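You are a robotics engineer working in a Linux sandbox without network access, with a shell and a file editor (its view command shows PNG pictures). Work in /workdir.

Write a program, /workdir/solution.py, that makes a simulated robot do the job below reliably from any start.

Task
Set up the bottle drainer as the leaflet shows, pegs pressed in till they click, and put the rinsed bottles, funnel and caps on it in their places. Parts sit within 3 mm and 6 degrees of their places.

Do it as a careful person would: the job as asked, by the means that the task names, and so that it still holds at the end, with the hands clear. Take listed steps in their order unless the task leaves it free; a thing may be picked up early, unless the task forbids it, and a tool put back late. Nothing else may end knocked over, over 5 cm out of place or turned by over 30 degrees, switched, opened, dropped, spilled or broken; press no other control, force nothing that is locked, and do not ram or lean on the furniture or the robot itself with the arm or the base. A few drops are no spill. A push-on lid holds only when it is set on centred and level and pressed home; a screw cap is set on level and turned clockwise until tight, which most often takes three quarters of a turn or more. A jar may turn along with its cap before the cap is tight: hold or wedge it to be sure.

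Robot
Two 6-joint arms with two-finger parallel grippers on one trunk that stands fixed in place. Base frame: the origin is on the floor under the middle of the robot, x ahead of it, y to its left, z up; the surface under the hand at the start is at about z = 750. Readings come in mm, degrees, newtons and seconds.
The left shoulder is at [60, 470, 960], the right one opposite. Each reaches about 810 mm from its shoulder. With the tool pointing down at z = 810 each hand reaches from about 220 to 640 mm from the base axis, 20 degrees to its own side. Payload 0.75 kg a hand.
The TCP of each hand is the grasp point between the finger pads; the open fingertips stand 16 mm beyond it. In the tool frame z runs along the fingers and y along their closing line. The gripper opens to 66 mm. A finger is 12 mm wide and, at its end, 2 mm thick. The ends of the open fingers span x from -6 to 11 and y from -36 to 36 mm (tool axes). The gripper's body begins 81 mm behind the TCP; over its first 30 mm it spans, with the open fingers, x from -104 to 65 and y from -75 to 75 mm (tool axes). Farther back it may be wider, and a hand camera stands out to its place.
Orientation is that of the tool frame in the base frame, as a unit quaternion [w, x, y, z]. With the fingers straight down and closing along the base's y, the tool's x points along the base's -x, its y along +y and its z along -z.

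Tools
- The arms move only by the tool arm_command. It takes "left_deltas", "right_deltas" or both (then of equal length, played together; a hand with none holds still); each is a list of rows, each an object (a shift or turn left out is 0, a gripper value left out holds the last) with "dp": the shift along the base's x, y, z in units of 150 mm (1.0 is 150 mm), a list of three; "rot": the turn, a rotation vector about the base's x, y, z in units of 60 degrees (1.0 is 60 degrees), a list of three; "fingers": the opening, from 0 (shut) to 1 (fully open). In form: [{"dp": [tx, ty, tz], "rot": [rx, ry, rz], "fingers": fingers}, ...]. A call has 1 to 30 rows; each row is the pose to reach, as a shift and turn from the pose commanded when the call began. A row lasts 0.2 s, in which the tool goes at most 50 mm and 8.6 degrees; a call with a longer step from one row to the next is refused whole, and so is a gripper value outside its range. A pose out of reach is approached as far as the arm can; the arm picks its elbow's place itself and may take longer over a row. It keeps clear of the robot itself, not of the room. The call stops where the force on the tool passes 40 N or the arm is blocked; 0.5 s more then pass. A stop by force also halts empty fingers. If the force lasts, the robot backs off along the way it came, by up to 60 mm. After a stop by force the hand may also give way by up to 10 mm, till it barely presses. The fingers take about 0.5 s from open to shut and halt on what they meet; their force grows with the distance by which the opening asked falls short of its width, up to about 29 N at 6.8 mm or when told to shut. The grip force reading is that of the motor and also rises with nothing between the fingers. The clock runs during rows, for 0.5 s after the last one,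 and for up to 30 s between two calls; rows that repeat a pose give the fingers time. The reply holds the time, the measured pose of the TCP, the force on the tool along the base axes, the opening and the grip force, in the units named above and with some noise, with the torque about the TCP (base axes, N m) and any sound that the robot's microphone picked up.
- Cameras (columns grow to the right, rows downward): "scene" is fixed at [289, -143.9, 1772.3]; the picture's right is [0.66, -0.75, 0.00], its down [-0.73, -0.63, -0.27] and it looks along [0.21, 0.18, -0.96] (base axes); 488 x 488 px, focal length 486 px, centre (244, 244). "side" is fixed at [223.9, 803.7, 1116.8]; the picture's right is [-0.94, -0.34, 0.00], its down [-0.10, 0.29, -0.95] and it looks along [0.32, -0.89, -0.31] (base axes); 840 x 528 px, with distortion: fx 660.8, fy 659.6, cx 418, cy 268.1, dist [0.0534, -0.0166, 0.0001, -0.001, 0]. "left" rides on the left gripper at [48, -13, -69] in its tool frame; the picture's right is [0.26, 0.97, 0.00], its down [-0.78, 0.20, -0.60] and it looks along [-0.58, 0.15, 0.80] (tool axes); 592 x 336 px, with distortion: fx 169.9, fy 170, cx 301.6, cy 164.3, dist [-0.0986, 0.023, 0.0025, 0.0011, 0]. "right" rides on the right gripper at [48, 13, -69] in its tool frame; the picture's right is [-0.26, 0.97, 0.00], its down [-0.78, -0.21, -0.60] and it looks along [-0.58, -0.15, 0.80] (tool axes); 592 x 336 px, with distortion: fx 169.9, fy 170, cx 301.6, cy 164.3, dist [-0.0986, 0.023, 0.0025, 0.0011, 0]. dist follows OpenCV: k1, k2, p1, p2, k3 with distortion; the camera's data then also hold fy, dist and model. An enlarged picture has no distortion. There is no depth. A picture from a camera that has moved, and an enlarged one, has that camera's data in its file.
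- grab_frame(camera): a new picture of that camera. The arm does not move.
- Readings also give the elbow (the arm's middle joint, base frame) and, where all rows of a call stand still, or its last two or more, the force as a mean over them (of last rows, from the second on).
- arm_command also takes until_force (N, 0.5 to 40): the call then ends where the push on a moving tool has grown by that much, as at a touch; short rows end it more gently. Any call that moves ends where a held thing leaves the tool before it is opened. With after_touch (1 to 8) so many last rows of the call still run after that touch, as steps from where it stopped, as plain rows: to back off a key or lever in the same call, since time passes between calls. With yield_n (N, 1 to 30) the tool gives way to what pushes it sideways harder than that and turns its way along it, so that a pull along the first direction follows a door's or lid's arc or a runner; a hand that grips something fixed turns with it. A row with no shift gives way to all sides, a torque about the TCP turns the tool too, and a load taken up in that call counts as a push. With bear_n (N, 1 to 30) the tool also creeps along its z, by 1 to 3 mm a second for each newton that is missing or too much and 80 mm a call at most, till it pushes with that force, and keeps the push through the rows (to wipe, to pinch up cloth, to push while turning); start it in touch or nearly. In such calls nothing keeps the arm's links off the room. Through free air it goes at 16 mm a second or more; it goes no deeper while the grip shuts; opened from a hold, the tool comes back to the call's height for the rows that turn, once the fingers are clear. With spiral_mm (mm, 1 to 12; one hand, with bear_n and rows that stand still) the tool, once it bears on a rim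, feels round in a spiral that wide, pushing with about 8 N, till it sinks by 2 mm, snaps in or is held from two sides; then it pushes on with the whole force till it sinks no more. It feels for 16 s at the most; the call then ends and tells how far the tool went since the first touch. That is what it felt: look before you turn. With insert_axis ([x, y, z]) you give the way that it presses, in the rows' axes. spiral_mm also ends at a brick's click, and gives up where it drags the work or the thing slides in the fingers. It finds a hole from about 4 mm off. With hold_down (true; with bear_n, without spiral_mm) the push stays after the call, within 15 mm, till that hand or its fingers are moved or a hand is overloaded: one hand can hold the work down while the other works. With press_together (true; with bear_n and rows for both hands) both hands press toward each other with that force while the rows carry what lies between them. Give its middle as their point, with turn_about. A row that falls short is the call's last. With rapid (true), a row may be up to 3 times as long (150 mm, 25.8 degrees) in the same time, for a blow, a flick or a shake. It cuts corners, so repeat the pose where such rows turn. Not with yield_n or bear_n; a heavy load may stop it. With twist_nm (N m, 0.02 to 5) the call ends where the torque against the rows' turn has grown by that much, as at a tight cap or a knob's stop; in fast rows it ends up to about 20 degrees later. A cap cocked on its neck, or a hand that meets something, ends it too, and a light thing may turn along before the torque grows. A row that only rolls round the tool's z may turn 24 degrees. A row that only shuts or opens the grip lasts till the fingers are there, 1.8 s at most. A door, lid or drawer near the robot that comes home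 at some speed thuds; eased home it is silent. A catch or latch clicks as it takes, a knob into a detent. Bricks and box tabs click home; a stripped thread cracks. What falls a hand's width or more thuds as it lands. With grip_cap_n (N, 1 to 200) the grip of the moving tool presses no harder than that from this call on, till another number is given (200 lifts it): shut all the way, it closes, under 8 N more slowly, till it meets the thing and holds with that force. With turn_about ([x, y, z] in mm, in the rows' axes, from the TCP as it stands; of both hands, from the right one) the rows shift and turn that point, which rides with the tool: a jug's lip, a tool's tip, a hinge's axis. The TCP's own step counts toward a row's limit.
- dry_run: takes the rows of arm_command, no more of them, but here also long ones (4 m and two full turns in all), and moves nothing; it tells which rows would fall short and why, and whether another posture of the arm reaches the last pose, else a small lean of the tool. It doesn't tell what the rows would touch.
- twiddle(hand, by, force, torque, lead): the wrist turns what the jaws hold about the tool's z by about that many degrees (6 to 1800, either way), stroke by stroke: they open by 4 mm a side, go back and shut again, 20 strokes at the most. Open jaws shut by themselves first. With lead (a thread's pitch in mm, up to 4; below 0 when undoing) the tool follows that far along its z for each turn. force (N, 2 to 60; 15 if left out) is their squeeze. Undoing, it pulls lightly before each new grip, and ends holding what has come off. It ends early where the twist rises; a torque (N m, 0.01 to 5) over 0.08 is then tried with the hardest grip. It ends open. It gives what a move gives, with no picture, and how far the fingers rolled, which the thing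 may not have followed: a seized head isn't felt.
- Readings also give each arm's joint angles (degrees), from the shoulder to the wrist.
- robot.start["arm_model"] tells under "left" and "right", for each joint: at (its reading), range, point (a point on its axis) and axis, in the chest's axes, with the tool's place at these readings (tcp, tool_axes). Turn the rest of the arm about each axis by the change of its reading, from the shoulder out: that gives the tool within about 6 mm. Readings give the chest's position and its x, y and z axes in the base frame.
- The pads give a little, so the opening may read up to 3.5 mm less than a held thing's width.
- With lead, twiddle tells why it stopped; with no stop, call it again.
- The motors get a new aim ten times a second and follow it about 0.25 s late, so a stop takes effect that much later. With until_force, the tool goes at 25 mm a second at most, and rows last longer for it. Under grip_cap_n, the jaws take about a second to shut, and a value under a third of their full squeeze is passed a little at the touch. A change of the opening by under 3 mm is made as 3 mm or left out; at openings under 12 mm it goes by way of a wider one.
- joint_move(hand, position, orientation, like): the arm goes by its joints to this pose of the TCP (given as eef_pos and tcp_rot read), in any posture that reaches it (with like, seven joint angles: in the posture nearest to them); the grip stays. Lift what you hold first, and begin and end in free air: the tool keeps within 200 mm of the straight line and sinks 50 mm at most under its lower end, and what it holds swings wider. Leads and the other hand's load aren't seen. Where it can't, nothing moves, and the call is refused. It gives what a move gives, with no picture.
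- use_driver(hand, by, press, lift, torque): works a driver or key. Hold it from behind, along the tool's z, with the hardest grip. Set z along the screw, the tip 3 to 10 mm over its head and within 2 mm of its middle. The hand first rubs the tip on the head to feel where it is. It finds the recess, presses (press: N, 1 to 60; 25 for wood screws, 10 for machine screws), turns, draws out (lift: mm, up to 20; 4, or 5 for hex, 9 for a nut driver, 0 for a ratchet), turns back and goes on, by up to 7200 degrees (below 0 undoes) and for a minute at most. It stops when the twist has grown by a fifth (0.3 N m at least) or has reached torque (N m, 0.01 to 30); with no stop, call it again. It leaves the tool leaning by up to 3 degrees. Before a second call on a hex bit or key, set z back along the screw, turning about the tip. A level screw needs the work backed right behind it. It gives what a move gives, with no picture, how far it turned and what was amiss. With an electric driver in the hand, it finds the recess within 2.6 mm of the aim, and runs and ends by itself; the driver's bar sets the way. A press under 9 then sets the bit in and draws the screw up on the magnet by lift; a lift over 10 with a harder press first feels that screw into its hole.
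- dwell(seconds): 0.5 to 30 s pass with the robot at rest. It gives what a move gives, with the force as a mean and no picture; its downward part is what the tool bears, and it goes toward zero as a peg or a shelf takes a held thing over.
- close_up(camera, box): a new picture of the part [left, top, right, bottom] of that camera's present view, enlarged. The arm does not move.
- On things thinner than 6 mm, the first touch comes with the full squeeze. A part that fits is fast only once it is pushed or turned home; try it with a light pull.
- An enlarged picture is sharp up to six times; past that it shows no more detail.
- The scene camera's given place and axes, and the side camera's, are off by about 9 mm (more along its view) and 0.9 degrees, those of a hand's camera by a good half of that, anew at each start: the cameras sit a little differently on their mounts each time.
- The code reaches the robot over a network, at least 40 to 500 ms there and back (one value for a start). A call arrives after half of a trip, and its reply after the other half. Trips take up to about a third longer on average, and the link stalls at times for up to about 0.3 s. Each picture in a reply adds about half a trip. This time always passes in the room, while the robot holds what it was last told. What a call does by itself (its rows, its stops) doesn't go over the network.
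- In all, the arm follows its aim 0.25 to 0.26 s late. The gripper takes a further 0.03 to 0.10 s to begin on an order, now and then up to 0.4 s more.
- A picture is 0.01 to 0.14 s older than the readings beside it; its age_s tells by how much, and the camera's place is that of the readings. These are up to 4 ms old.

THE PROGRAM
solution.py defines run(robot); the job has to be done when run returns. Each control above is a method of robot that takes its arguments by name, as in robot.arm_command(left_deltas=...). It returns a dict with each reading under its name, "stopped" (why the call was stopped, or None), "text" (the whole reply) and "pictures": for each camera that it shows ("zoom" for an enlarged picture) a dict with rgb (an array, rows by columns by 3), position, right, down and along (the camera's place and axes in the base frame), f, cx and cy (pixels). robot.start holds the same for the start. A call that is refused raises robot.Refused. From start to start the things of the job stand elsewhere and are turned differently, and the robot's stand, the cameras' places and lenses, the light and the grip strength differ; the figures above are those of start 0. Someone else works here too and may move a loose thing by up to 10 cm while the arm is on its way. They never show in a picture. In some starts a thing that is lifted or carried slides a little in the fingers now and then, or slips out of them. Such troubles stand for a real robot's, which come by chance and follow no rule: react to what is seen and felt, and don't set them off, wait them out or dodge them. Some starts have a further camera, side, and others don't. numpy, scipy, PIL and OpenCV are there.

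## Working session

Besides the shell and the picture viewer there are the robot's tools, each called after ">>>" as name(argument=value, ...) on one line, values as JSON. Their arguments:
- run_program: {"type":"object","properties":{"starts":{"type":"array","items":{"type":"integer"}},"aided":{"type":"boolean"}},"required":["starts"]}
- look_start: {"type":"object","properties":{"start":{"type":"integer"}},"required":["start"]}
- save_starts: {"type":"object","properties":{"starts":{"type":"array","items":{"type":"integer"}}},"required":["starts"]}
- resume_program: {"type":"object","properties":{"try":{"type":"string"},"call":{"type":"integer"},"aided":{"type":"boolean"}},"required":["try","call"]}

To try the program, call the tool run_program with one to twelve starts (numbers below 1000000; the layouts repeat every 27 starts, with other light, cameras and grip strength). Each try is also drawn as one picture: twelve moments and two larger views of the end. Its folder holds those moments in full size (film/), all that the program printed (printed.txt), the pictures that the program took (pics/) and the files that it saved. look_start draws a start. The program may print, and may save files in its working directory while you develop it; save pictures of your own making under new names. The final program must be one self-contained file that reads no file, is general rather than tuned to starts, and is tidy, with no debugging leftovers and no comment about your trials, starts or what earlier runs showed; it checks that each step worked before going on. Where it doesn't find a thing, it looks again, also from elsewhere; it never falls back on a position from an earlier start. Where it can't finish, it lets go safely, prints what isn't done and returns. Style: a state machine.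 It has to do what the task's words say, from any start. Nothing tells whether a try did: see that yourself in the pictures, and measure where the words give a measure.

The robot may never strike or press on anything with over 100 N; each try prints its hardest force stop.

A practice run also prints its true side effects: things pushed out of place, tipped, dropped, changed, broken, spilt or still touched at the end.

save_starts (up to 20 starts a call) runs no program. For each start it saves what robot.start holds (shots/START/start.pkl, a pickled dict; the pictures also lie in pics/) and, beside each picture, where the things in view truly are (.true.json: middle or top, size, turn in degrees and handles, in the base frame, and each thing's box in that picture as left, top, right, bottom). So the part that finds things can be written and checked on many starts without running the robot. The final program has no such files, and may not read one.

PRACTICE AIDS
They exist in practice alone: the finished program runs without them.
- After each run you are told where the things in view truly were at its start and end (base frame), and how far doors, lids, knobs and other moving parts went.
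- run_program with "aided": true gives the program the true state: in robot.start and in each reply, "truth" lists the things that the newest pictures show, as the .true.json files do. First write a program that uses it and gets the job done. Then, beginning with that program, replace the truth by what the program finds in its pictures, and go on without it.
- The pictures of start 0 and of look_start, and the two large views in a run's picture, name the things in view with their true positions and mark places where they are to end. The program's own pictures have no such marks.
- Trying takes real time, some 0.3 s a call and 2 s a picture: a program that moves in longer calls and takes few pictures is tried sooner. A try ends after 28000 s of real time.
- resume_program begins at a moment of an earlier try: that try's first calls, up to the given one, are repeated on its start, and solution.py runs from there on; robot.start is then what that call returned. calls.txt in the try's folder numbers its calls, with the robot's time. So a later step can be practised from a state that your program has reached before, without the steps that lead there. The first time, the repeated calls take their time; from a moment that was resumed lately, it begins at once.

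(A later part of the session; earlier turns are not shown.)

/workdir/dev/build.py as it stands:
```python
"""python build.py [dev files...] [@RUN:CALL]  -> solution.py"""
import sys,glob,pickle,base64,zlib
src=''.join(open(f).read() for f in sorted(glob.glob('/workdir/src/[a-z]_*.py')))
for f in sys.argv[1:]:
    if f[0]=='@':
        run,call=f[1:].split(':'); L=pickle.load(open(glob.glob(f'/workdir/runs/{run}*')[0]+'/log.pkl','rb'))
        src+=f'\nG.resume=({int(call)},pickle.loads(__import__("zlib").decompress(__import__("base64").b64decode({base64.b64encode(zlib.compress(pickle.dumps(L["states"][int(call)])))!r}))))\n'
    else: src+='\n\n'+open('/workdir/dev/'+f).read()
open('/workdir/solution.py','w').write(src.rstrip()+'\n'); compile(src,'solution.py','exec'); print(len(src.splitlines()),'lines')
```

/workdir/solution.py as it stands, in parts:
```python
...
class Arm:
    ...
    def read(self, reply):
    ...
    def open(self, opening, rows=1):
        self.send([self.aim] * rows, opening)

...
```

```bash
cd /workdir/dev; export OMP_NUM_THREADS=1 OPENBLAS_NUM_THREADS=1; python build.py; cp ../solution.py /tmp/solution_037.py; tail -18 ../solution.py; python -c "import ast;ast.parse(open('/workdir/solution.py').read())"; cat ends.py; head -2 e027.txt
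```

```text
2100 lines
        for arm in self.arms:
            if arm.engaged:
                self.release(arm)
            self.park(arm)


def run(robot):
    job = Job(robot)
    state, failures = job.start, 0
    while state and failures < MOST_TROUBLES + 10:
        try:
            state = state()
        except (Trouble, robot.Refused, ValueError, IndexError) as trouble:
            print(f'{state.__name__}: {trouble}')
            failures += 1
            state = job.recover if failures < MOST_TROUBLES + 6 else job.finish
    undone = [thing.name for thing in job.room.things if not thing.done]
    print('Not done: ' + ', '.join(undone) if undone else 'The drainer is set up and loaded.')
"""python ends.py file : lines 'start | deck x y yaw | rail x y z yaw | pink | green | orange | purple | yellow (x y z yaw) | funnel x y z | caps x y ... | pegs x y ...'"""
import sys,numpy as np
from scipy.optimize import least_squares
P=dict(rail=(-70,0,776),pink=(58,82,844.5),green=(58,-82,844.5),orange=(-8,82,826.5),purple=(-8,0,826.5),yellow=(-8,-82,826.5),funnel=(58,0,803))
for line in open(sys.argv[1]):
    f=[np.array(x.split(),float) for x in line.split('|')]; s=int(f[0][0]); d=f[1]; caps=f[9].reshape(-1,2); pegs=f[10].reshape(-1,2)
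    def loc(p,v):
        a=np.radians(v[2]+90); return (np.asarray(p)[...,:2]-v[:2])@np.array([[np.cos(a),-np.sin(a)],[np.sin(a),np.cos(a)]])
    v=least_squares(lambda v:np.r_[(v-d)/.29,(loc(pegs,v)-[(58,82),(58,0),(58,-82)]).ravel()/.6,(loc(f[2],v)-(-70,0))/.6],d).x
    out=[];worst=0;wy=0
    for (n,p),x in zip(P.items(),f[2:9]):
        e=np.linalg.norm(np.r_[loc(x,v)-p[:2],x[2]-p[2]]); y=(x[3]-v[2]+90)%180-90 if len(x)>3 else 0; out.append('%s %.1f/%+.0f'%(n[:3],e,y)); worst=max(worst,e); wy=max(wy,abs(y))
    c=loc(caps,v); c=c[np.argsort(-c[:,1])]-[(-70,y) for y in(88,44,0,-44,-88)]; e=np.linalg.norm(c,axis=1); pe=np.linalg.norm(loc(pegs,v)-[(58,82),(58,0),(58,-82)],axis=1)
    print(s,' '.join(out),'caps',e.round(1),'pegs',pe.round(1),'WORST %.1f mm %.1f deg'%(max(worst,e.max(),pe.max()),wy))
108|523 4 -95|452 10 776 -95|587 80 844 85|573 -83 845 -98|522 87 826 85|515 5 827 84|507 -77 826 -94|580 -2 803|459 98 457 53 452 10 448 -34 445 -77|587 81 580 -1 573 -83
109|415 9 -95|345 14 776 -95|480 85 844 84|466 -79 845 -95|414 91 827 85|407 9 827 84|400 -72 827 -96|473 4 803|353 102 349 59 341 -28 345 16 337 -73|480 85 473 3 464 -79
```

>>> run_program(starts=[200,201,202,203,204,205,206,207,208,209,210,211])

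```text
start 200: the program ran to its end; ended at 1102 s after 708 calls; force stops 0; side effects: none; picture: runs/037_start200/film.png
truly, at the start (base frame, mm): bottle drainer middle [497.0, -40.0, 762.0], turned -86.0 degrees; cap rail middle [443.0, -341.0, 768.0], turned -88.0 degrees; rinsed pink bottle middle [571.0, 322.0, 771.0], turned -91.0 degrees; rinsed cap middle [373.0, -248.0, 763.0], turned -88.0 degrees; rinsed green bottle middle [570.0, 247.0, 771.0], turned -91.0 degrees; rinsed cap middle [375.0, -296.0, 763.0], turned -88.0 degrees; rinsed orange bottle middle [415.0, 249.0, 769.0], turned -91.0 degrees; rinsed cap middle [377.0, -344.0, 763.0], turned -88.0 degrees; rinsed purple bottle middle [414.0, 174.0, 769.0], turned -91.0 degrees; rinsed cap middle [379.0, -392.0, 763.0], turned -88.0 degrees; rinsed yellow bottle middle [416.0, 324.0, 769.0], turned -91.0 degrees; rinsed cap middle [381.0, -440.0, 763.0], turned -88.0 degrees; small funnel middle [577.0, 173.0, 787.0], turned -91.0 degrees; long peg middle [501.0, -239.0, 830.0], turned -88.0 degrees; long peg middle [503.0, -279.0, 830.0], turned -88.0 degrees; long peg middle [504.0, -319.0, 830.0], turned -88.0 degrees
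truly, at the end (base frame, mm): bottle drainer middle [497.0, -40.0, 762.0], turned -86.0 degrees; cap rail middle [428.0, -45.0, 776.0], turned -86.0 degrees; rinsed pink bottle middle [549.0, 45.0, 845.0], turned 94.0 degrees; rinsed cap middle [422.0, 42.0, 787.0], turned -145.0 degrees; rinsed green bottle middle [560.0, -118.0, 845.0], turned -85.0 degrees; rinsed cap middle [423.0, 0.0, 787.0], turned -174.0 degrees; rinsed orange bottle middle [483.0, 41.0, 826.0], turned 94.0 degrees; rinsed cap middle [428.0, -44.0, 787.0], turned -9.0 degrees; rinsed purple bottle middle [488.0, -40.0, 827.0], turned -86.0 degrees; rinsed cap middle [431.0, -88.0, 787.0], turned -175.0 degrees; rinsed yellow bottle middle [494.0, -122.0, 827.0], turned -85.0 degrees; rinsed cap middle [433.0, -133.0, 787.0], turned -171.0 degrees; small funnel middle [554.0, -35.0, 803.0], turned 7.0 degrees; long peg middle [549.0, 46.0, 830.0], turned 19.0 degrees; long peg middle [555.0, -36.0, 830.0], turned 19.0 degrees; long peg middle [560.0, -118.0, 830.0], turned 33.0 degrees
The drainer is set up and loaded.

start 201: the program ran to its end; ended at 1049 s after 744 calls; force stops 0; side effects: none; picture: runs/037_start201/film.png
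truly, at the start (base frame, mm): bottle drainer middle [425.0, -47.0, 762.0], turned -97.0 degrees; cap rail middle [336.0, -355.0, 768.0], turned -89.0 degrees; rinsed pink bottle middle [466.0, 305.0, 771.0], turned -90.0 degrees; rinsed cap middle [267.0, -261.0, 763.0], turned -89.0 degrees; rinsed green bottle middle [466.0, 230.0, 771.0], turned -90.0 degrees; rinsed cap middle [246.0, -308.0, 763.0], turned -18.0 degrees; rinsed orange bottle middle [311.0, 230.0, 769.0], turned -90.0 degrees; rinsed cap middle [270.0, -357.0, 763.0], turned -89.0 degrees; rinsed purple bottle middle [311.0, 155.0, 769.0], turned -90.0 degrees; rinsed cap middle [257.0, -403.0, 763.0], turned -89.0 degrees; rinsed yellow bottle middle [311.0, 305.0, 769.0], turned -90.0 degrees; rinsed cap middle [272.0, -453.0, 763.0], turned -89.0 degrees; small funnel middle [473.0, 156.0, 787.0], turned -90.0 degrees; long peg middle [395.0, -253.0, 830.0], turned -89.0 degrees; long peg middle [396.0, -293.0, 830.0], turned -89.0 degrees; long peg middle [397.0, -333.0, 830.0], turned -89.0 degrees
truly, at the end (base frame, mm): bottle drainer middle [425.0, -47.0, 762.0], turned -97.0 degrees; cap rail middle [356.0, -39.0, 776.0], turned 83.0 degrees; rinsed pink bottle middle [492.0, 27.0, 844.0], turned 83.0 degrees; rinsed cap middle [366.0, 49.0, 787.0], turned 9.0 degrees; rinsed green bottle middle [473.0, -135.0, 845.0], turned -96.0 degrees; rinsed cap middle [361.0, 4.0, 787.0], turned -176.0 degrees; rinsed orange bottle middle [427.0, 35.0, 827.0], turned 83.0 degrees; rinsed cap middle [356.0, -39.0, 787.0], turned 47.0 degrees; rinsed purple bottle middle [417.0, -46.0, 826.0], turned 82.0 degrees; rinsed cap middle [350.0, -83.0, 787.0], turned 39.0 degrees; rinsed yellow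 bottle middle [407.0, -128.0, 826.0], turned -98.0 degrees; rinsed cap middle [345.0, -127.0, 787.0], turned 78.0 degrees; small funnel middle [481.0, -54.0, 803.0], turned 101.0 degrees; long peg middle [492.0, 27.0, 830.0], turned 40.0 degrees; long peg middle [482.0, -54.0, 830.0], turned 53.0 degrees; long peg middle [473.0, -135.0, 830.0], turned -37.0 degrees
press: the left short peg did not snap in
fetch: the pink bottle is not where it was
The drainer is set up and loaded.

start 202: the program ran to its end; ended at 1325 s after 778 calls; force stops 0; side effects: none; picture: runs/037_start202/film.png
truly, at the start (base frame, mm): bottle drainer middle [427.0, -9.0, 762.0], turned -93.0 degrees; cap rail middle [366.0, -294.0, 768.0], turned -90.0 degrees; rinsed pink bottle middle [462.0, 368.0, 771.0], turned -93.0 degrees; rinsed cap middle [300.0, -198.0, 763.0], turned -90.0 degrees; rinsed green bottle middle [458.0, 293.0, 771.0], turned -93.0 degrees; rinsed cap middle [300.0, -246.0, 763.0], turned -90.0 degrees; rinsed orange bottle middle [303.0, 301.0, 769.0], turned -93.0 degrees; rinsed cap middle [300.0, -294.0, 763.0], turned -90.0 degrees; rinsed purple bottle middle [299.0, 226.0, 769.0], turned -93.0 degrees; rinsed cap middle [300.0, -342.0, 763.0], turned -90.0 degrees; rinsed yellow bottle middle [307.0, 376.0, 769.0], turned -93.0 degrees; rinsed cap middle [300.0, -390.0, 763.0], turned -90.0 degrees; small funnel middle [462.0, 219.0, 787.0], turned -93.0 degrees; long peg middle [428.0, -194.0, 830.0], turned -90.0 degrees; long peg middle [428.0, -234.0, 830.0], turned -90.0 degrees; long peg middle [428.0, -274.0, 830.0], turned -90.0 degrees
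truly, at the end (base frame, mm): bottle drainer middle [428.0, -8.0, 762.0], turned -93.0 degrees; cap rail middle [359.0, -4.0, 776.0], turned -93.0 degrees; rinsed pink bottle middle [491.0, 70.0, 845.0], turned 87.0 degrees; rinsed cap middle [364.0, 83.0, 787.0], turned -155.0 degrees; rinsed green bottle middle [482.0, -93.0, 845.0], turned -93.0 degrees; rinsed cap middle [361.0, 40.0, 787.0], turned 11.0 degrees; rinsed orange bottle middle [424.0, 74.0, 827.0], turned -95.0 degrees; rinsed cap middle [360.0, -3.0, 787.0], turned -20.0 degrees; rinsed purple bottle middle [419.0, -8.0, 826.0], turned -93.0 degrees; rinsed cap middle [356.0, -49.0, 787.0], turned -11.0 degrees; rinsed yellow bottle middle [414.0, -90.0, 826.0], turned -95.0 degrees; rinsed cap middle [354.0, -92.0, 787.0], turned 43.0 degrees; small funnel middle [486.0, -12.0, 803.0], turned -125.0 degrees; long peg middle [491.0, 71.0, 830.0], turned -30.0 degrees; long peg middle [486.0, -11.0, 830.0], turned 29.0 degrees; long peg middle [481.0, -93.0, 830.0], turned -47.0 degrees
press: the middle short peg did not snap in
fetch: the green bottle is not where it was
The drainer is set up and loaded.

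start 203: the program ran to its end; ended at 1172 s after 738 calls; force stops 0; side effects: none; picture: runs/037_start203/film.png
truly, at the start (base frame, mm): bottle drainer middle [461.0, -96.0, 762.0], turned -83.0 degrees; cap rail middle [396.0, -390.0, 768.0], turned -92.0 degrees; rinsed pink bottle middle [515.0, 264.0, 771.0], turned -95.0 degrees; rinsed cap middle [316.0, -283.0, 763.0], turned -174.0 degrees; rinsed green bottle middle [509.0, 189.0, 771.0], turned -95.0 degrees; rinsed cap middle [331.0, -340.0, 763.0], turned -92.0 degrees; rinsed orange bottle middle [354.0, 202.0, 769.0], turned -95.0 degrees; rinsed cap middle [330.0, -388.0, 763.0], turned -92.0 degrees; rinsed purple bottle middle [348.0, 127.0, 769.0], turned -95.0 degrees; rinsed cap middle [328.0, -436.0, 763.0], turned -92.0 degrees; rinsed yellow bottle middle [361.0, 277.0, 769.0], turned -95.0 degrees; rinsed cap middle [327.0, -484.0, 763.0], turned -92.0 degrees; small funnel middle [510.0, 115.0, 787.0], turned -95.0 degrees; long peg middle [460.0, -292.0, 830.0], turned -92.0 degrees; long peg middle [459.0, -332.0, 830.0], turned -92.0 degrees; long peg middle [458.0, -372.0, 830.0], turned -92.0 degrees
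truly, at the end (base frame, mm): bottle drainer middle [461.0, -96.0, 762.0], turned -83.0 degrees; cap rail middle [392.0, -104.0, 776.0], turned 97.0 degrees; rinsed pink bottle middle [508.0, -7.0, 845.0], turned -82.0 degrees; rinsed cap middle [380.0, -18.0, 787.0], turned 58.0 degrees; rinsed green bottle middle [528.0, -170.0, 845.0], turned -83.0 degrees; rinsed cap middle [386.0, -60.0, 787.0], turned 3.0 degrees; rinsed orange bottle middle [443.0, -17.0, 827.0], turned 95.0 degrees; rinsed cap middle [392.0, -105.0, 787.0], turned 20.0 degrees; rinsed purple bottle middle [452.0, -97.0, 827.0], turned -83.0 degrees; rinsed cap middle [397.0, -149.0, 787.0], turned 65.0 degrees; rinsed yellow bottle middle [462.0, -178.0, 827.0], turned -83.0 degrees; rinsed cap middle [403.0, -192.0, 787.0], turned 96.0 degrees; small funnel middle [518.0, -89.0, 803.0], turned -103.0 degrees; long peg middle [508.0, -8.0, 830.0], turned -37.0 degrees; long peg middle [518.0, -88.0, 830.0], turned 51.0 degrees; long peg middle [529.0, -171.0, 830.0], turned 34.0 degrees
The drainer is set up and loaded.

start 204: the program ran to its end; ended at 1003 s after 692 calls; force stops 0; side effects: none; picture: runs/037_start204/film.png
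truly, at the start (base frame, mm): bottle drainer middle [591.0, -105.0, 762.0], turned -92.0 degrees; cap rail middle [520.0, -402.0, 768.0], turned -88.0 degrees; rinsed pink bottle middle [618.0, 242.0, 771.0], turned -90.0 degrees; rinsed cap middle [453.0, -350.0, 763.0], turned 2.0 degrees; rinsed green bottle middle [618.0, 167.0, 771.0], turned -90.0 degrees; rinsed cap middle [414.0, -236.0, 759.0], turned -118.0 degrees; rinsed orange bottle middle [463.0, 167.0, 769.0], turned -90.0 degrees; rinsed cap middle [436.0, -401.0, 763.0], turned -121.0 degrees; rinsed purple bottle middle [463.0, 92.0, 769.0], turned -90.0 degrees; rinsed cap middle [456.0, -452.0, 763.0], turned -88.0 degrees; rinsed yellow bottle middle [463.0, 242.0, 769.0], turned -90.0 degrees; rinsed cap middle [457.0, -500.0, 763.0], turned -88.0 degrees; small funnel middle [625.0, 93.0, 787.0], turned -90.0 degrees; long peg middle [579.0, -300.0, 830.0], turned -88.0 degrees; long peg middle [581.0, -340.0, 830.0], turned -88.0 degrees; long peg middle [582.0, -380.0, 830.0], turned -88.0 degrees
truly, at the end (base frame, mm): bottle drainer middle [552.0, -107.0, 762.0], turned -92.0 degrees; cap rail middle [483.0, -104.0, 776.0], turned -92.0 degrees; rinsed pink bottle middle [614.0, -27.0, 845.0], turned -94.0 degrees; rinsed cap middle [484.0, -61.0, 787.0], turned 60.0 degrees; rinsed green bottle middle [607.0, -191.0, 845.0], turned -91.0 degrees; rinsed cap middle [485.0, -17.0, 787.0], turned -62.0 degrees; rinsed orange bottle middle [547.0, -24.0, 827.0], turned -94.0 degrees; rinsed cap middle [484.0, -105.0, 787.0], turned 117.0 degrees; rinsed purple bottle middle [543.0, -107.0, 826.0], turned -97.0 degrees; rinsed cap middle [480.0, -148.0, 787.0], turned -14.0 degrees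; rinsed yellow bottle middle [541.0, -189.0, 826.0], turned -95.0 degrees; rinsed cap middle [479.0, -192.0, 787.0], turned -165.0 degrees; small funnel middle [610.0, -107.0, 803.0], turned 149.0 degrees; long peg middle [613.0, -27.0, 830.0], turned -31.0 degrees; long peg middle [611.0, -108.0, 830.0], turned -33.0 degrees; long peg middle [607.0, -191.0, 830.0], turned 42.0 degrees
The drainer is set up and loaded.

start 205: the program ran to its end; ended at 934 s after 694 calls; force stops 0; side effects: none; picture: runs/037_start205/film.png
truly, at the start (base frame, mm): bottle drainer middle [513.0, 52.0, 762.0], turned -91.0 degrees; cap rail middle [471.0, -247.0, 768.0], turned -94.0 degrees; rinsed pink bottle middle [561.0, 429.0, 771.0], turned -88.0 degrees; rinsed cap middle [426.0, -148.0, 763.0], turned 14.0 degrees; rinsed green bottle middle [564.0, 354.0, 771.0], turned -88.0 degrees; rinsed cap middle [408.0, -194.0, 763.0], turned -94.0 degrees; rinsed orange bottle middle [409.0, 348.0, 769.0], turned -88.0 degrees; rinsed cap middle [378.0, -242.0, 763.0], turned 104.0 degrees; rinsed purple bottle middle [411.0, 273.0, 769.0], turned -88.0 degrees; rinsed cap middle [401.0, -290.0, 763.0], turned -94.0 degrees; rinsed yellow bottle middle [406.0, 423.0, 769.0], turned -88.0 degrees; rinsed cap middle [398.0, -338.0, 763.0], turned -94.0 degrees; small funnel middle [574.0, 281.0, 787.0], turned -88.0 degrees; long peg middle [540.0, -152.0, 830.0], turned -94.0 degrees; long peg middle [537.0, -192.0, 830.0], turned -94.0 degrees; long peg middle [534.0, -232.0, 830.0], turned -94.0 degrees
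truly, at the end (base frame, mm): bottle drainer middle [480.0, 46.0, 762.0], turned -92.0 degrees; cap rail middle [409.0, 48.0, 776.0], turned -92.0 degrees; rinsed pink bottle middle [540.0, 127.0, 845.0], turned 86.0 degrees; rinsed cap middle [412.0, 135.0, 787.0], turned -28.0 degrees; rinsed green bottle middle [534.0, -38.0, 845.0], turned -92.0 degrees; rinsed cap middle [412.0, 93.0, 787.0], turned 158.0 degrees; rinsed orange bottle middle [474.0, 128.0, 826.0], turned 88.0 degrees; rinsed cap middle [409.0, 48.0, 787.0], turned 133.0 degrees; rinsed purple bottle middle [471.0, 47.0, 826.0], turned 88.0 degrees; rinsed cap middle [408.0, 4.0, 787.0], turned -40.0 degrees; rinsed yellow bottle middle [468.0, -36.0, 827.0], turned -93.0 degrees; rinsed cap middle [407.0, -39.0, 787.0], turned -21.0 degrees; small funnel middle [536.0, 45.0, 803.0], turned -135.0 degrees; long peg middle [540.0, 126.0, 830.0], turned -152.0 degrees; long peg middle [536.0, 44.0, 830.0], turned -31.0 degrees; long peg middle [535.0, -38.0, 830.0], turned 17.0 degrees
The drainer is set up and loaded.

start 206: the program ran to its end; ended at 1037 s after 695 calls; force stops 0; side effects: none; picture: runs/037_start206/film.png
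truly, at the start (base frame, mm): bottle drainer middle [501.0, -48.0, 762.0], turned -91.0 degrees; cap rail middle [398.0, -340.0, 768.0], turned -90.0 degrees; rinsed pink bottle middle [522.0, 315.0, 771.0], turned -92.0 degrees; rinsed cap middle [313.0, -256.0, 763.0], turned -5.0 degrees; rinsed green bottle middle [520.0, 240.0, 771.0], turned -92.0 degrees; rinsed cap middle [510.0, -280.0, 759.0], turned 114.0 degrees; rinsed orange bottle middle [365.0, 245.0, 769.0], turned -92.0 degrees; rinsed cap middle [511.0, -417.0, 759.0], turned -129.0 degrees; rinsed purple bottle middle [362.0, 170.0, 769.0], turned -92.0 degrees; rinsed cap middle [329.0, -322.0, 763.0], turned -65.0 degrees; rinsed yellow bottle middle [367.0, 320.0, 769.0], turned -92.0 degrees; rinsed cap middle [332.0, -436.0, 763.0], turned -90.0 degrees; small funnel middle [525.0, 166.0, 787.0], turned -92.0 degrees; long peg middle [460.0, -240.0, 830.0], turned -90.0 degrees; long peg middle [460.0, -280.0, 830.0], turned -90.0 degrees; long peg middle [460.0, -320.0, 830.0], turned -90.0 degrees
truly, at the end (base frame, mm): bottle drainer middle [501.0, -48.0, 762.0], turned -91.0 degrees; cap rail middle [432.0, -46.0, 776.0], turned -91.0 degrees; rinsed pink bottle middle [560.0, 33.0, 845.0], turned 88.0 degrees; rinsed cap middle [433.0, -4.0, 787.0], turned -141.0 degrees; rinsed green bottle middle [557.0, -131.0, 845.0], turned -93.0 degrees; rinsed cap middle [432.0, -47.0, 787.0], turned 142.0 degrees; rinsed orange bottle middle [495.0, 35.0, 826.0], turned 89.0 degrees; rinsed cap middle [431.0, -90.0, 787.0], turned -106.0 degrees; rinsed purple bottle middle [493.0, -46.0, 827.0], turned -91.0 degrees; rinsed cap middle [433.0, 41.0, 787.0], turned -170.0 degrees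; rinsed yellow bottle middle [491.0, -130.0, 826.0], turned -92.0 degrees; rinsed cap middle [430.0, -133.0, 787.0], turned -179.0 degrees; small funnel middle [559.0, -48.0, 803.0], turned 21.0 degrees; long peg middle [561.0, 33.0, 830.0], turned -30.0 degrees; long peg middle [559.0, -49.0, 830.0], turned -31.0 degrees; long peg middle [557.0, -131.0, 830.0], turned -45.0 degrees
fetch: the funnel is not where it was
The drainer is set up and loaded.

start 207: the program ran to its end; ended at 1043 s after 641 calls; force stops 0; side effects: none; picture: runs/037_start207/film.png
truly, at the start (base frame, mm): bottle drainer middle [395.0, -150.0, 762.0], turned -90.0 degrees; cap rail middle [363.0, -449.0, 768.0], turned -88.0 degrees; rinsed pink bottle middle [452.0, 207.0, 771.0], turned -90.0 degrees; rinsed cap middle [260.0, -284.0, 759.0], turned -117.0 degrees; rinsed green bottle middle [452.0, 132.0, 771.0], turned -90.0 degrees; rinsed cap middle [295.0, -404.0, 763.0], turned -88.0 degrees; rinsed orange bottle middle [298.0, 132.0, 769.0], turned -90.0 degrees; rinsed cap middle [252.0, -403.0, 764.0], turned -88.0 degrees; rinsed purple bottle middle [298.0, 57.0, 769.0], turned -90.0 degrees; rinsed cap middle [299.0, -500.0, 763.0], turned -88.0 degrees; rinsed yellow bottle middle [298.0, 207.0, 769.0], turned -90.0 degrees; rinsed cap middle [301.0, -548.0, 763.0], turned -88.0 degrees; small funnel middle [460.0, 58.0, 787.0], turned -90.0 degrees; long peg middle [421.0, -347.0, 830.0], turned -88.0 degrees; long peg middle [423.0, -387.0, 830.0], turned -88.0 degrees; long peg middle [424.0, -427.0, 830.0], turned -88.0 degrees
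truly, at the end (base frame, mm): bottle drainer middle [395.0, -150.0, 762.0], turned -90.0 degrees; cap rail middle [326.0, -149.0, 776.0], turned 90.0 degrees; rinsed pink bottle middle [453.0, -67.0, 845.0], turned -90.0 degrees; rinsed cap middle [326.0, -62.0, 787.0], turned 64.0 degrees; rinsed green bottle middle [452.0, -231.0, 844.0], turned -90.0 degrees; rinsed cap middle [325.0, -106.0, 787.0], turned 134.0 degrees; rinsed orange bottle middle [387.0, -66.0, 826.0], turned -92.0 degrees; rinsed cap middle [246.0, -403.0, 764.0], turned -88.0 degrees; rinsed purple bottle middle [386.0, -150.0, 827.0], turned 91.0 degrees; rinsed cap middle [325.0, -148.0, 787.0], turned 77.0 degrees; rinsed yellow bottle middle [387.0, -233.0, 826.0], turned -91.0 degrees; rinsed cap middle [326.0, -193.0, 787.0], turned 62.0 degrees; small funnel middle [452.0, -150.0, 803.0], turned -118.0 degrees; long peg middle [453.0, -68.0, 830.0], turned -46.0 degrees; long peg middle [453.0, -150.0, 830.0], turned 74.0 degrees; long peg middle [453.0, -232.0, 830.0], turned 76.0 degrees
fetch: the cap 5 is jammed on the rim of its tray
Not done: cap 5

start 208: the program ran to its end; ended at 1126 s after 766 calls; force stops 0; side effects: none; picture: runs/037_start208/film.png
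truly, at the start (base frame, mm): bottle drainer middle [599.0, -36.0, 762.0], turned -89.0 degrees; cap rail middle [473.0, -344.0, 768.0], turned -93.0 degrees; rinsed pink bottle middle [612.0, 323.0, 771.0], turned -87.0 degrees; rinsed cap middle [412.0, -245.0, 763.0], turned -93.0 degrees; rinsed green bottle middle [616.0, 248.0, 771.0], turned -87.0 degrees; rinsed cap middle [426.0, -297.0, 763.0], turned -101.0 degrees; rinsed orange bottle middle [461.0, 240.0, 769.0], turned -87.0 degrees; rinsed cap middle [408.0, -341.0, 763.0], turned -93.0 degrees; rinsed purple bottle middle [465.0, 165.0, 769.0], turned -87.0 degrees; rinsed cap middle [405.0, -389.0, 763.0], turned -93.0 degrees; rinsed yellow bottle middle [457.0, 315.0, 769.0], turned -87.0 degrees; rinsed cap middle [403.0, -437.0, 763.0], turned -93.0 degrees; small funnel middle [627.0, 175.0, 787.0], turned -87.0 degrees; long peg middle [540.0, -247.0, 830.0], turned -93.0 degrees; long peg middle [538.0, -287.0, 830.0], turned -93.0 degrees; long peg middle [536.0, -327.0, 830.0], turned -93.0 degrees
truly, at the end (base frame, mm): bottle drainer middle [563.0, -42.0, 762.0], turned -90.0 degrees; cap rail middle [493.0, -41.0, 776.0], turned -90.0 degrees; rinsed pink bottle middle [621.0, 40.0, 844.0], turned 89.0 degrees; rinsed cap middle [493.0, 46.0, 787.0], turned -152.0 degrees; rinsed green bottle middle [621.0, -123.0, 845.0], turned -92.0 degrees; rinsed cap middle [493.0, -41.0, 787.0], turned -37.0 degrees; rinsed orange bottle middle [555.0, 40.0, 827.0], turned 89.0 degrees; rinsed cap middle [493.0, 3.0, 787.0], turned -168.0 degrees; rinsed purple bottle middle [554.0, -42.0, 827.0], turned -93.0 degrees; rinsed cap middle [494.0, -86.0, 787.0], turned -16.0 degrees;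 rinsed yellow bottle middle [554.0, -125.0, 826.0], turned -94.0 degrees; rinsed cap middle [493.0, -129.0, 787.0], turned -122.0 degrees; small funnel middle [622.0, -43.0, 803.0], turned 49.0 degrees; long peg middle [621.0, 40.0, 830.0], turned -164.0 degrees; long peg middle [621.0, -42.0, 830.0], turned 14.0 degrees; long peg middle [621.0, -124.0, 830.0], turned 16.0 degrees
fetch: the cap 2 is not where it was
The drainer is set up and loaded.

start 209: the program ran to its end; ended at 1203 s after 735 calls; force stops 0; side effects: none; picture: runs/037_start209/film.png
truly, at the start (base frame, mm): bottle drainer middle [519.0, -100.0, 762.0], turned -87.0 degrees; cap rail middle [448.0, -390.0, 768.0], turned -90.0 degrees; rinsed pink bottle middle [551.0, 266.0, 771.0], turned -92.0 degrees; rinsed cap middle [559.0, -315.0, 759.0], turned -156.0 degrees; rinsed green bottle middle [549.0, 191.0, 771.0], turned -92.0 degrees; rinsed cap middle [338.0, -233.0, 759.0], turned -149.0 degrees; rinsed orange bottle middle [394.0, 195.0, 769.0], turned -92.0 degrees; rinsed cap middle [393.0, -425.0, 763.0], turned 83.0 degrees; rinsed purple bottle middle [392.0, 120.0, 769.0], turned -92.0 degrees; rinsed cap middle [365.0, -337.0, 763.0], turned 34.0 degrees; rinsed yellow bottle middle [396.0, 270.0, 769.0], turned -92.0 degrees; rinsed cap middle [382.0, -486.0, 763.0], turned -90.0 degrees; small funnel middle [554.0, 117.0, 787.0], turned -92.0 degrees; long peg middle [510.0, -290.0, 830.0], turned -90.0 degrees; long peg middle [510.0, -330.0, 830.0], turned -90.0 degrees; long peg middle [510.0, -370.0, 830.0], turned -90.0 degrees
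truly, at the end (base frame, mm): bottle drainer middle [521.0, -100.0, 762.0], turned -87.0 degrees; cap rail middle [451.0, -103.0, 776.0], turned -87.0 degrees; rinsed pink bottle middle [574.0, -16.0, 845.0], turned -87.0 degrees; rinsed cap middle [449.0, -59.0, 787.0], turned -139.0 degrees; rinsed green bottle middle [583.0, -179.0, 844.0], turned -89.0 degrees; rinsed cap middle [446.0, -17.0, 787.0], turned -83.0 degrees; rinsed orange bottle middle [507.0, -19.0, 826.0], turned -89.0 degrees; rinsed cap middle [453.0, -148.0, 787.0], turned -47.0 degrees; rinsed purple bottle middle [513.0, -101.0, 826.0], turned -89.0 degrees; rinsed cap middle [451.0, -104.0, 787.0], turned -98.0 degrees; rinsed yellow bottle middle [517.0, -183.0, 827.0], turned -92.0 degrees; rinsed cap middle [455.0, -192.0, 787.0], turned -163.0 degrees; small funnel middle [578.0, -96.0, 803.0], turned 117.0 degrees; long peg middle [574.0, -15.0, 830.0], turned 19.0 degrees; long peg middle [578.0, -97.0, 830.0], turned 31.0 degrees; long peg middle [583.0, -179.0, 830.0], turned 48.0 degrees
press: the left long peg did not snap in
The drainer is set up and loaded.

start 210: the program ran to its end; ended at 876 s after 597 calls; force stops 0; side effects: none; picture: runs/037_start210/film.png
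truly, at the start (base frame, mm): bottle drainer middle [468.0, 5.0, 762.0], turned -85.0 degrees; cap rail middle [385.0, -302.0, 768.0], turned -84.0 degrees; rinsed pink bottle middle [503.0, 357.0, 771.0], turned -90.0 degrees; rinsed cap middle [329.0, -207.0, 763.0], turned -88.0 degrees; rinsed green bottle middle [503.0, 282.0, 771.0], turned -90.0 degrees; rinsed cap middle [319.0, -140.0, 759.0], turned -73.0 degrees; rinsed orange bottle middle [348.0, 282.0, 769.0], turned -90.0 degrees; rinsed cap middle [294.0, -291.0, 763.0], turned 92.0 degrees; rinsed purple bottle middle [348.0, 207.0, 769.0], turned -90.0 degrees; rinsed cap middle [325.0, -357.0, 763.0], turned -84.0 degrees; rinsed yellow bottle middle [348.0, 357.0, 769.0], turned -90.0 degrees; rinsed cap middle [330.0, -405.0, 763.0], turned -84.0 degrees; small funnel middle [510.0, 208.0, 787.0], turned -90.0 degrees; long peg middle [436.0, -196.0, 830.0], turned -84.0 degrees; long peg middle [441.0, -236.0, 830.0], turned -84.0 degrees; long peg middle [445.0, -276.0, 830.0], turned -84.0 degrees
truly, at the end (base frame, mm): bottle drainer middle [469.0, 6.0, 762.0], turned -85.0 degrees; cap rail middle [399.0, 0.0, 776.0], turned -85.0 degrees; rinsed pink bottle middle [519.0, 92.0, 844.0], turned 94.0 degrees; rinsed cap middle [396.0, 44.0, 787.0], turned 173.0 degrees; rinsed green bottle middle [533.0, -72.0, 845.0], turned -86.0 degrees; rinsed cap middle [392.0, 87.0, 787.0], turned -23.0 degrees; rinsed orange bottle middle [455.0, 86.0, 827.0], turned 94.0 degrees; rinsed cap middle [399.0, 0.0, 787.0], turned -38.0 degrees; rinsed purple bottle middle [461.0, 5.0, 826.0], turned 94.0 degrees; rinsed cap middle [403.0, -43.0, 787.0], turned 56.0 degrees; rinsed yellow bottle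 middle [468.0, -77.0, 826.0], turned -86.0 degrees; rinsed cap middle [406.0, -87.0, 787.0], turned 57.0 degrees; small funnel middle [527.0, 11.0, 803.0], turned -126.0 degrees; long peg middle [520.0, 92.0, 830.0], turned -11.0 degrees; long peg middle [526.0, 10.0, 830.0], turned -26.0 degrees; long peg middle [533.0, -72.0, 830.0], turned -48.0 degrees
The drainer is set up and loaded.

start 211: the program ran to its end; ended at 1002 s after 715 calls; force stops 0; side effects: none; picture: runs/037_start211/film.png
truly, at the start (base frame, mm): bottle drainer middle [557.0, -48.0, 762.0], turned -88.0 degrees; cap rail middle [477.0, -338.0, 768.0], turned -85.0 degrees; rinsed pink bottle middle [604.0, 309.0, 771.0], turned -91.0 degrees; rinsed cap middle [403.0, -247.0, 763.0], turned -85.0 degrees; rinsed green bottle middle [603.0, 234.0, 771.0], turned -91.0 degrees; rinsed cap middle [407.0, -295.0, 763.0], turned -85.0 degrees; rinsed orange bottle middle [448.0, 236.0, 769.0], turned -91.0 degrees; rinsed cap middle [411.0, -343.0, 763.0], turned -85.0 degrees; rinsed purple bottle middle [447.0, 161.0, 769.0], turned -91.0 degrees; rinsed cap middle [415.0, -391.0, 763.0], turned -85.0 degrees; rinsed yellow bottle middle [449.0, 311.0, 769.0], turned -91.0 degrees; rinsed cap middle [419.0, -439.0, 763.0], turned -85.0 degrees; small funnel middle [609.0, 160.0, 787.0], turned -91.0 degrees; long peg middle [531.0, -233.0, 830.0], turned -85.0 degrees; long peg middle [534.0, -273.0, 830.0], turned -85.0 degrees; long peg middle [537.0, -312.0, 830.0], turned -85.0 degrees
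truly, at the end (base frame, mm): bottle drainer middle [522.0, -54.0, 762.0], turned -89.0 degrees; cap rail middle [452.0, -55.0, 776.0], turned -89.0 degrees; rinsed pink bottle middle [579.0, 30.0, 845.0], turned 90.0 degrees; rinsed cap middle [450.0, 32.0, 787.0], turned -160.0 degrees; rinsed green bottle middle [581.0, -135.0, 844.0], turned -95.0 degrees; rinsed cap middle [451.0, -12.0, 787.0], turned -176.0 degrees; rinsed orange bottle middle [513.0, 28.0, 826.0], turned 90.0 degrees; rinsed cap middle [453.0, -56.0, 787.0], turned 63.0 degrees; rinsed purple bottle middle [514.0, -54.0, 827.0], turned -90.0 degrees; rinsed cap middle [453.0, -100.0, 787.0], turned -178.0 degrees; rinsed yellow bottle middle [515.0, -136.0, 827.0], turned -92.0 degrees; rinsed cap middle [454.0, -143.0, 787.0], turned -161.0 degrees; small funnel middle [579.0, -54.0, 803.0], turned 101.0 degrees; long peg middle [578.0, 29.0, 830.0], turned 15.0 degrees; long peg middle [580.0, -53.0, 830.0], turned 30.0 degrees; long peg middle [581.0, -135.0, 830.0], turned 32.0 degrees
press: the middle short peg did not snap in
fetch: the purple bottle is not where it was
set_down: the cap 1 did not go down into its place
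The drainer is set up and loaded.
```

```bash
cd /workdir/dev; cat > e037.txt <<'EOF'
200|497 -40 -86|428 -45 776 -86|549 45 845 94|560 -118 845 -85|483 41 826 94|488 -40 827 -86|494 -122 827 -85|554 -35 803|422 42 423 0 428 -44 431 -88 433 -133|549 46 555 -36 560 -118
201|425 -47 -97|356 -39 776 83|492 27 844 83|473 -135 845 -96|427 35 827 83|417 -46 826 82|407 -128 826 -98|481 -54 803|366 49 361 4 356 -39 350 -83 345 -127|492 27 482 -54 473 -135
202|428 -8 -93|359 -4 776 -93|491 70 845 87|482 -93 845 -93|424 74 827 -95|419 -8 826 -93|414 -90 826 -95|486 -12 803|364 83 361 40 360 -3 356 -49 354 -92|491 71 486 -11 481 -93
203|461 -96 -83|392 -104 776 97|508 -7 845 -82|528 -170 845 -83|443 -17 827 95|452 -97 827 -83|462 -178 827 -83|518 -89 803|380 -18 386 -60 392 -105 397 -149 403 -192|508 -8 518 -88 529 -171
204|552 -107 -92|483 -104 776 -92|614 -27 845 -94|607 -191 845 -91|547 -24 827 -94|543 -107 826 -97|541 -189 826 -95|610 -107 803|484 -61 485 -17 484 -105 480 -148 479 -192|613 -27 611 -108 607 -191
205|480 46 -92|409 48 776 -92|540 127 845 86|534 -38 845 -92|474 128 826 88|471 47 826 88|468 -36 827 -93|536 45 803|412 135 412 93 409 48 408 4 407 -39|540 126 536 44 535 -38
206|501 -48 -91|432 -46 776 -91|560 33 845 88|557 -131 845 -93|495 35 826 89|493 -46 827 -91|491 -130 826 -92|559 -48 803|433 -4 432 -47 431 -90 433 41 430 -133|561 33 559 -49 557 -131
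208|563 -42 -90|493 -41 776 -90|621 40 844 89|621 -123 845 -92|555 40 827 89|554 -42 827 -93|554 -125 826 -94|622 -43 803|493 46 493 -41 493 3 494 -86 493 -129|621 40 621 -42 621 -124
209|521 -100 -87|451 -103 776 -87|574 -16 845 -87|583 -179 844 -89|507 -19 826 -89|513 -101 826 -89|517 -183 827 -92|578 -96 803|449 -59 446 -17 453 -148 451 -104 455 -192|574 -15 578 -97 583 -179
210|469 6 -85|399 0 776 -85|519 92 844 94|533 -72 845 -86|455 86 827 94|461 5 826 94|468 -77 826 -86|527 11 803|396 44 392 87 399 0 403 -43 406 -87|520 92 526 10 533 -72
211|522 -54 -89|452 -55 776 -89|579 30 845 90|581 -135 844 -95|513 28 826 90|514 -54 827 -90|515 -136 827 -92|579 -54 803|450 32 451 -12 453 -56 453 -100 454 -143|578 29 580 -53 581 -135
EOF
python ends.py e037.txt
```

```text
200 rai 0.8/+0 pin 1.0/+0 gre 0.8/+1 ora 0.7/+0 pur 1.3/+0 yel 0.9/+1 fun 1.4/+0 caps [1.3 1.5 1.2 1.1 0.4] pegs [0.3 0.1 0.6] WORST 1.5 mm 1.0 deg
201 rai 0.6/-0 pin 0.7/-0 gre 0.7/+1 ora 0.6/-0 pur 0.5/-1 yel 0.7/-1 fun 1.6/+0 caps [0.4 1.  0.6 0.6 0.9] pegs [0.5 0.6 0.4] WORST 1.6 mm 1.2 deg
202 rai 0.8/+0 pin 1.0/+0 gre 0.7/+0 ora 1.0/-2 pur 1.4/+0 yel 1.8/-2 fun 0.9/+0 caps [1.2 0.3 2.  1.1 0.7] pegs [0.5 0.1 0.5] WORST 2.0 mm 1.8 deg
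203 rai 0.8/-0 pin 0.8/+1 gre 0.8/-0 ora 1.5/-2 pur 1.2/-0 yel 1.3/-0 fun 0.6/+0 caps [1.  0.9 0.7 0.8 0.7] pegs [0.7 1.  0.9] WORST 1.5 mm 2.1 deg
204 rai 0.8/+0 pin 1.0/-2 gre 0.6/+1 ora 0.8/-2 pur 1.4/-5 yel 0.8/-3 fun 1.9/+0 caps [0.7 0.7 1.8 0.8 0.3] pegs [0.2 1.2 0.4] WORST 1.9 mm 5.0 deg
205 rai 0.6/-0 pin 1.1/-2 gre 1.0/-0 ora 0.6/-0 pur 1.1/-0 yel 1.0/-1 fun 1.8/+0 caps [1.2 1.3 0.6 0.3 0.8] pegs [0.2 1.5 0.2] WORST 1.8 mm 2.1 deg
206 rai 0.9/+0 pin 1.0/-1 gre 0.6/-2 ora 0.9/+0 pur 1.8/+0 yel 0.7/-1 fun 1.1/+0 caps [0.6 1.9 1.1 0.9 1.5] pegs [0.2 0.1 0.4] WORST 1.9 mm 1.8 deg
208 rai 0.7/+0 pin 0.5/-1 gre 1.1/-2 ora 0.6/-1 pur 1.1/-3 yel 1.5/-4 fun 1.4/+0 caps [0.3 0.7 0.7 1.1 0.7] pegs [0.2 0.  0.2] WORST 1.5 mm 3.9 deg
209 rai 0.6/+0 pin 1.2/+0 gre 0.5/-2 ora 1.7/-2 pur 0.9/-2 yel 0.9/-5 fun 1.2/+0 caps [1.4 0.7 0.5 0.5 0.7] pegs [0.5 0.7 0.2] WORST 1.7 mm 5.0 deg
210 rai 0.1/+0 pin 1.1/-1 gre 0.9/-1 ora 1.2/-1 pur 0.5/-1 yel 0.8/-1 fun 0.7/+0 caps [0.8 0.5 0.1 0.9 0.7] pegs [0.1 0.7 0.7] WORST 1.2 mm 0.6 deg
211 rai 0.2/+0 pin 1.2/-1 gre 0.6/-6 ora 0.7/-1 pur 0.5/-1 yel 0.6/-3 fun 1.3/+0 caps [0.9 0.8 1.4 0.9 0.6] pegs [0.5 0.1 0.3] WORST 1.4 mm 6.0 deg
```

```bash
cd /workdir; cmp solution.py /tmp/solution_037.py && echo same; cat dev/e037.txt; cat dev/ends.py
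```

```text
same
200|497 -40 -86|428 -45 776 -86|549 45 845 94|560 -118 845 -85|483 41 826 94|488 -40 827 -86|494 -122 827 -85|554 -35 803|422 42 423 0 428 -44 431 -88 433 -133|549 46 555 -36 560 -118
201|425 -47 -97|356 -39 776 83|492 27 844 83|473 -135 845 -96|427 35 827 83|417 -46 826 82|407 -128 826 -98|481 -54 803|366 49 361 4 356 -39 350 -83 345 -127|492 27 482 -54 473 -135
202|428 -8 -93|359 -4 776 -93|491 70 845 87|482 -93 845 -93|424 74 827 -95|419 -8 826 -93|414 -90 826 -95|486 -12 803|364 83 361 40 360 -3 356 -49 354 -92|491 71 486 -11 481 -93
203|461 -96 -83|392 -104 776 97|508 -7 845 -82|528 -170 845 -83|443 -17 827 95|452 -97 827 -83|462 -178 827 -83|518 -89 803|380 -18 386 -60 392 -105 397 -149 403 -192|508 -8 518 -88 529 -171
204|552 -107 -92|483 -104 776 -92|614 -27 845 -94|607 -191 845 -91|547 -24 827 -94|543 -107 826 -97|541 -189 826 -95|610 -107 803|484 -61 485 -17 484 -105 480 -148 479 -192|613 -27 611 -108 607 -191
205|480 46 -92|409 48 776 -92|540 127 845 86|534 -38 845 -92|474 128 826 88|471 47 826 88|468 -36 827 -93|536 45 803|412 135 412 93 409 48 408 4 407 -39|540 126 536 44 535 -38
206|501 -48 -91|432 -46 776 -91|560 33 845 88|557 -131 845 -93|495 35 826 89|493 -46 827 -91|491 -130 826 -92|559 -48 803|433 -4 432 -47 431 -90 433 41 430 -133|561 33 559 -49 557 -131
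208|563 -42 -90|493 -41 776 -90|621 40 844 89|621 -123 845 -92|555 40 827 89|554 -42 827 -93|554 -125 826 -94|622 -43 803|493 46 493 -41 493 3 494 -86 493 -129|621 40 621 -42 621 -124
209|521 -100 -87|451 -103 776 -87|574 -16 845 -87|583 -179 844 -89|507 -19 826 -89|513 -101 826 -89|517 -183 827 -92|578 -96 803|449 -59 446 -17 453 -148 451 -104 455 -192|574 -15 578 -97 583 -179
210|469 6 -85|399 0 776 -85|519 92 844 94|533 -72 845 -86|455 86 827 94|461 5 826 94|468 -77 826 -86|527 11 803|396 44 392 87 399 0 403 -43 406 -87|520 92 526 10 533 -72
211|522 -54 -89|452 -55 776 -89|579 30 845 90|581 -135 844 -95|513 28 826 90|514 -54 827 -90|515 -136 827 -92|579 -54 803|450 32 451 -12 453 -56 453 -100 454 -143|578 29 580 -53 581 -135
"""python ends.py file : lines 'start | deck x y yaw | rail x y z yaw | pink | green | orange | purple | yellow (x y z yaw) | funnel x y z | caps x y ... | pegs x y ...'"""
import sys,numpy as np
from scipy.optimize import least_squares
P=dict(rail=(-70,0,776),pink=(58,82,844.5),green=(58,-82,844.5),orange=(-8,82,826.5),purple=(-8,0,826.5),yellow=(-8,-82,826.5),funnel=(58,0,803))
for line in open(sys.argv[1]):
    f=[np.array(x.split(),float) for x in line.split('|')]; s=int(f[0][0]); d=f[1]; caps=f[9].reshape(-1,2); pegs=f[10].reshape(-1,2)
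    def loc(p,v):
        a=np.radians(v[2]+90); return (np.asarray(p)[...,:2]-v[:2])@np.array([[np.cos(a),-np.sin(a)],[np.sin(a),np.cos(a)]])
    v=least_squares(lambda v:np.r_[(v-d)/.29,(loc(pegs,v)-[(58,82),(58,0),(58,-82)]).ravel()/.6,(loc(f[2],v)-(-70,0))/.6],d).x
    out=[];worst=0;wy=0
    for (n,p),x in zip(P.items(),f[2:9]):
        e=np.linalg.norm(np.r_[loc(x,v)-p[:2],x[2]-p[2]]); y=(x[3]-v[2]+90)%180-90 if len(x)>3 else 0; out.append('%s %.1f/%+.0f'%(n[:3],e,y)); worst=max(worst,e); wy=max(wy,abs(y))
    c=loc(caps,v); c=c[np.argsort(-c[:,1])]-[(-70,y) for y in(88,44,0,-44,-88)]; e=np.linalg.norm(c,axis=1); pe=np.linalg.norm(loc(pegs,v)-[(58,82),(58,0),(58,-82)],axis=1)
    print(s,' '.join(out),'caps',e.round(1),'pegs',pe.round(1),'WORST %.1f mm %.1f deg'%(max(worst,e.max(),pe.max()),wy))
```

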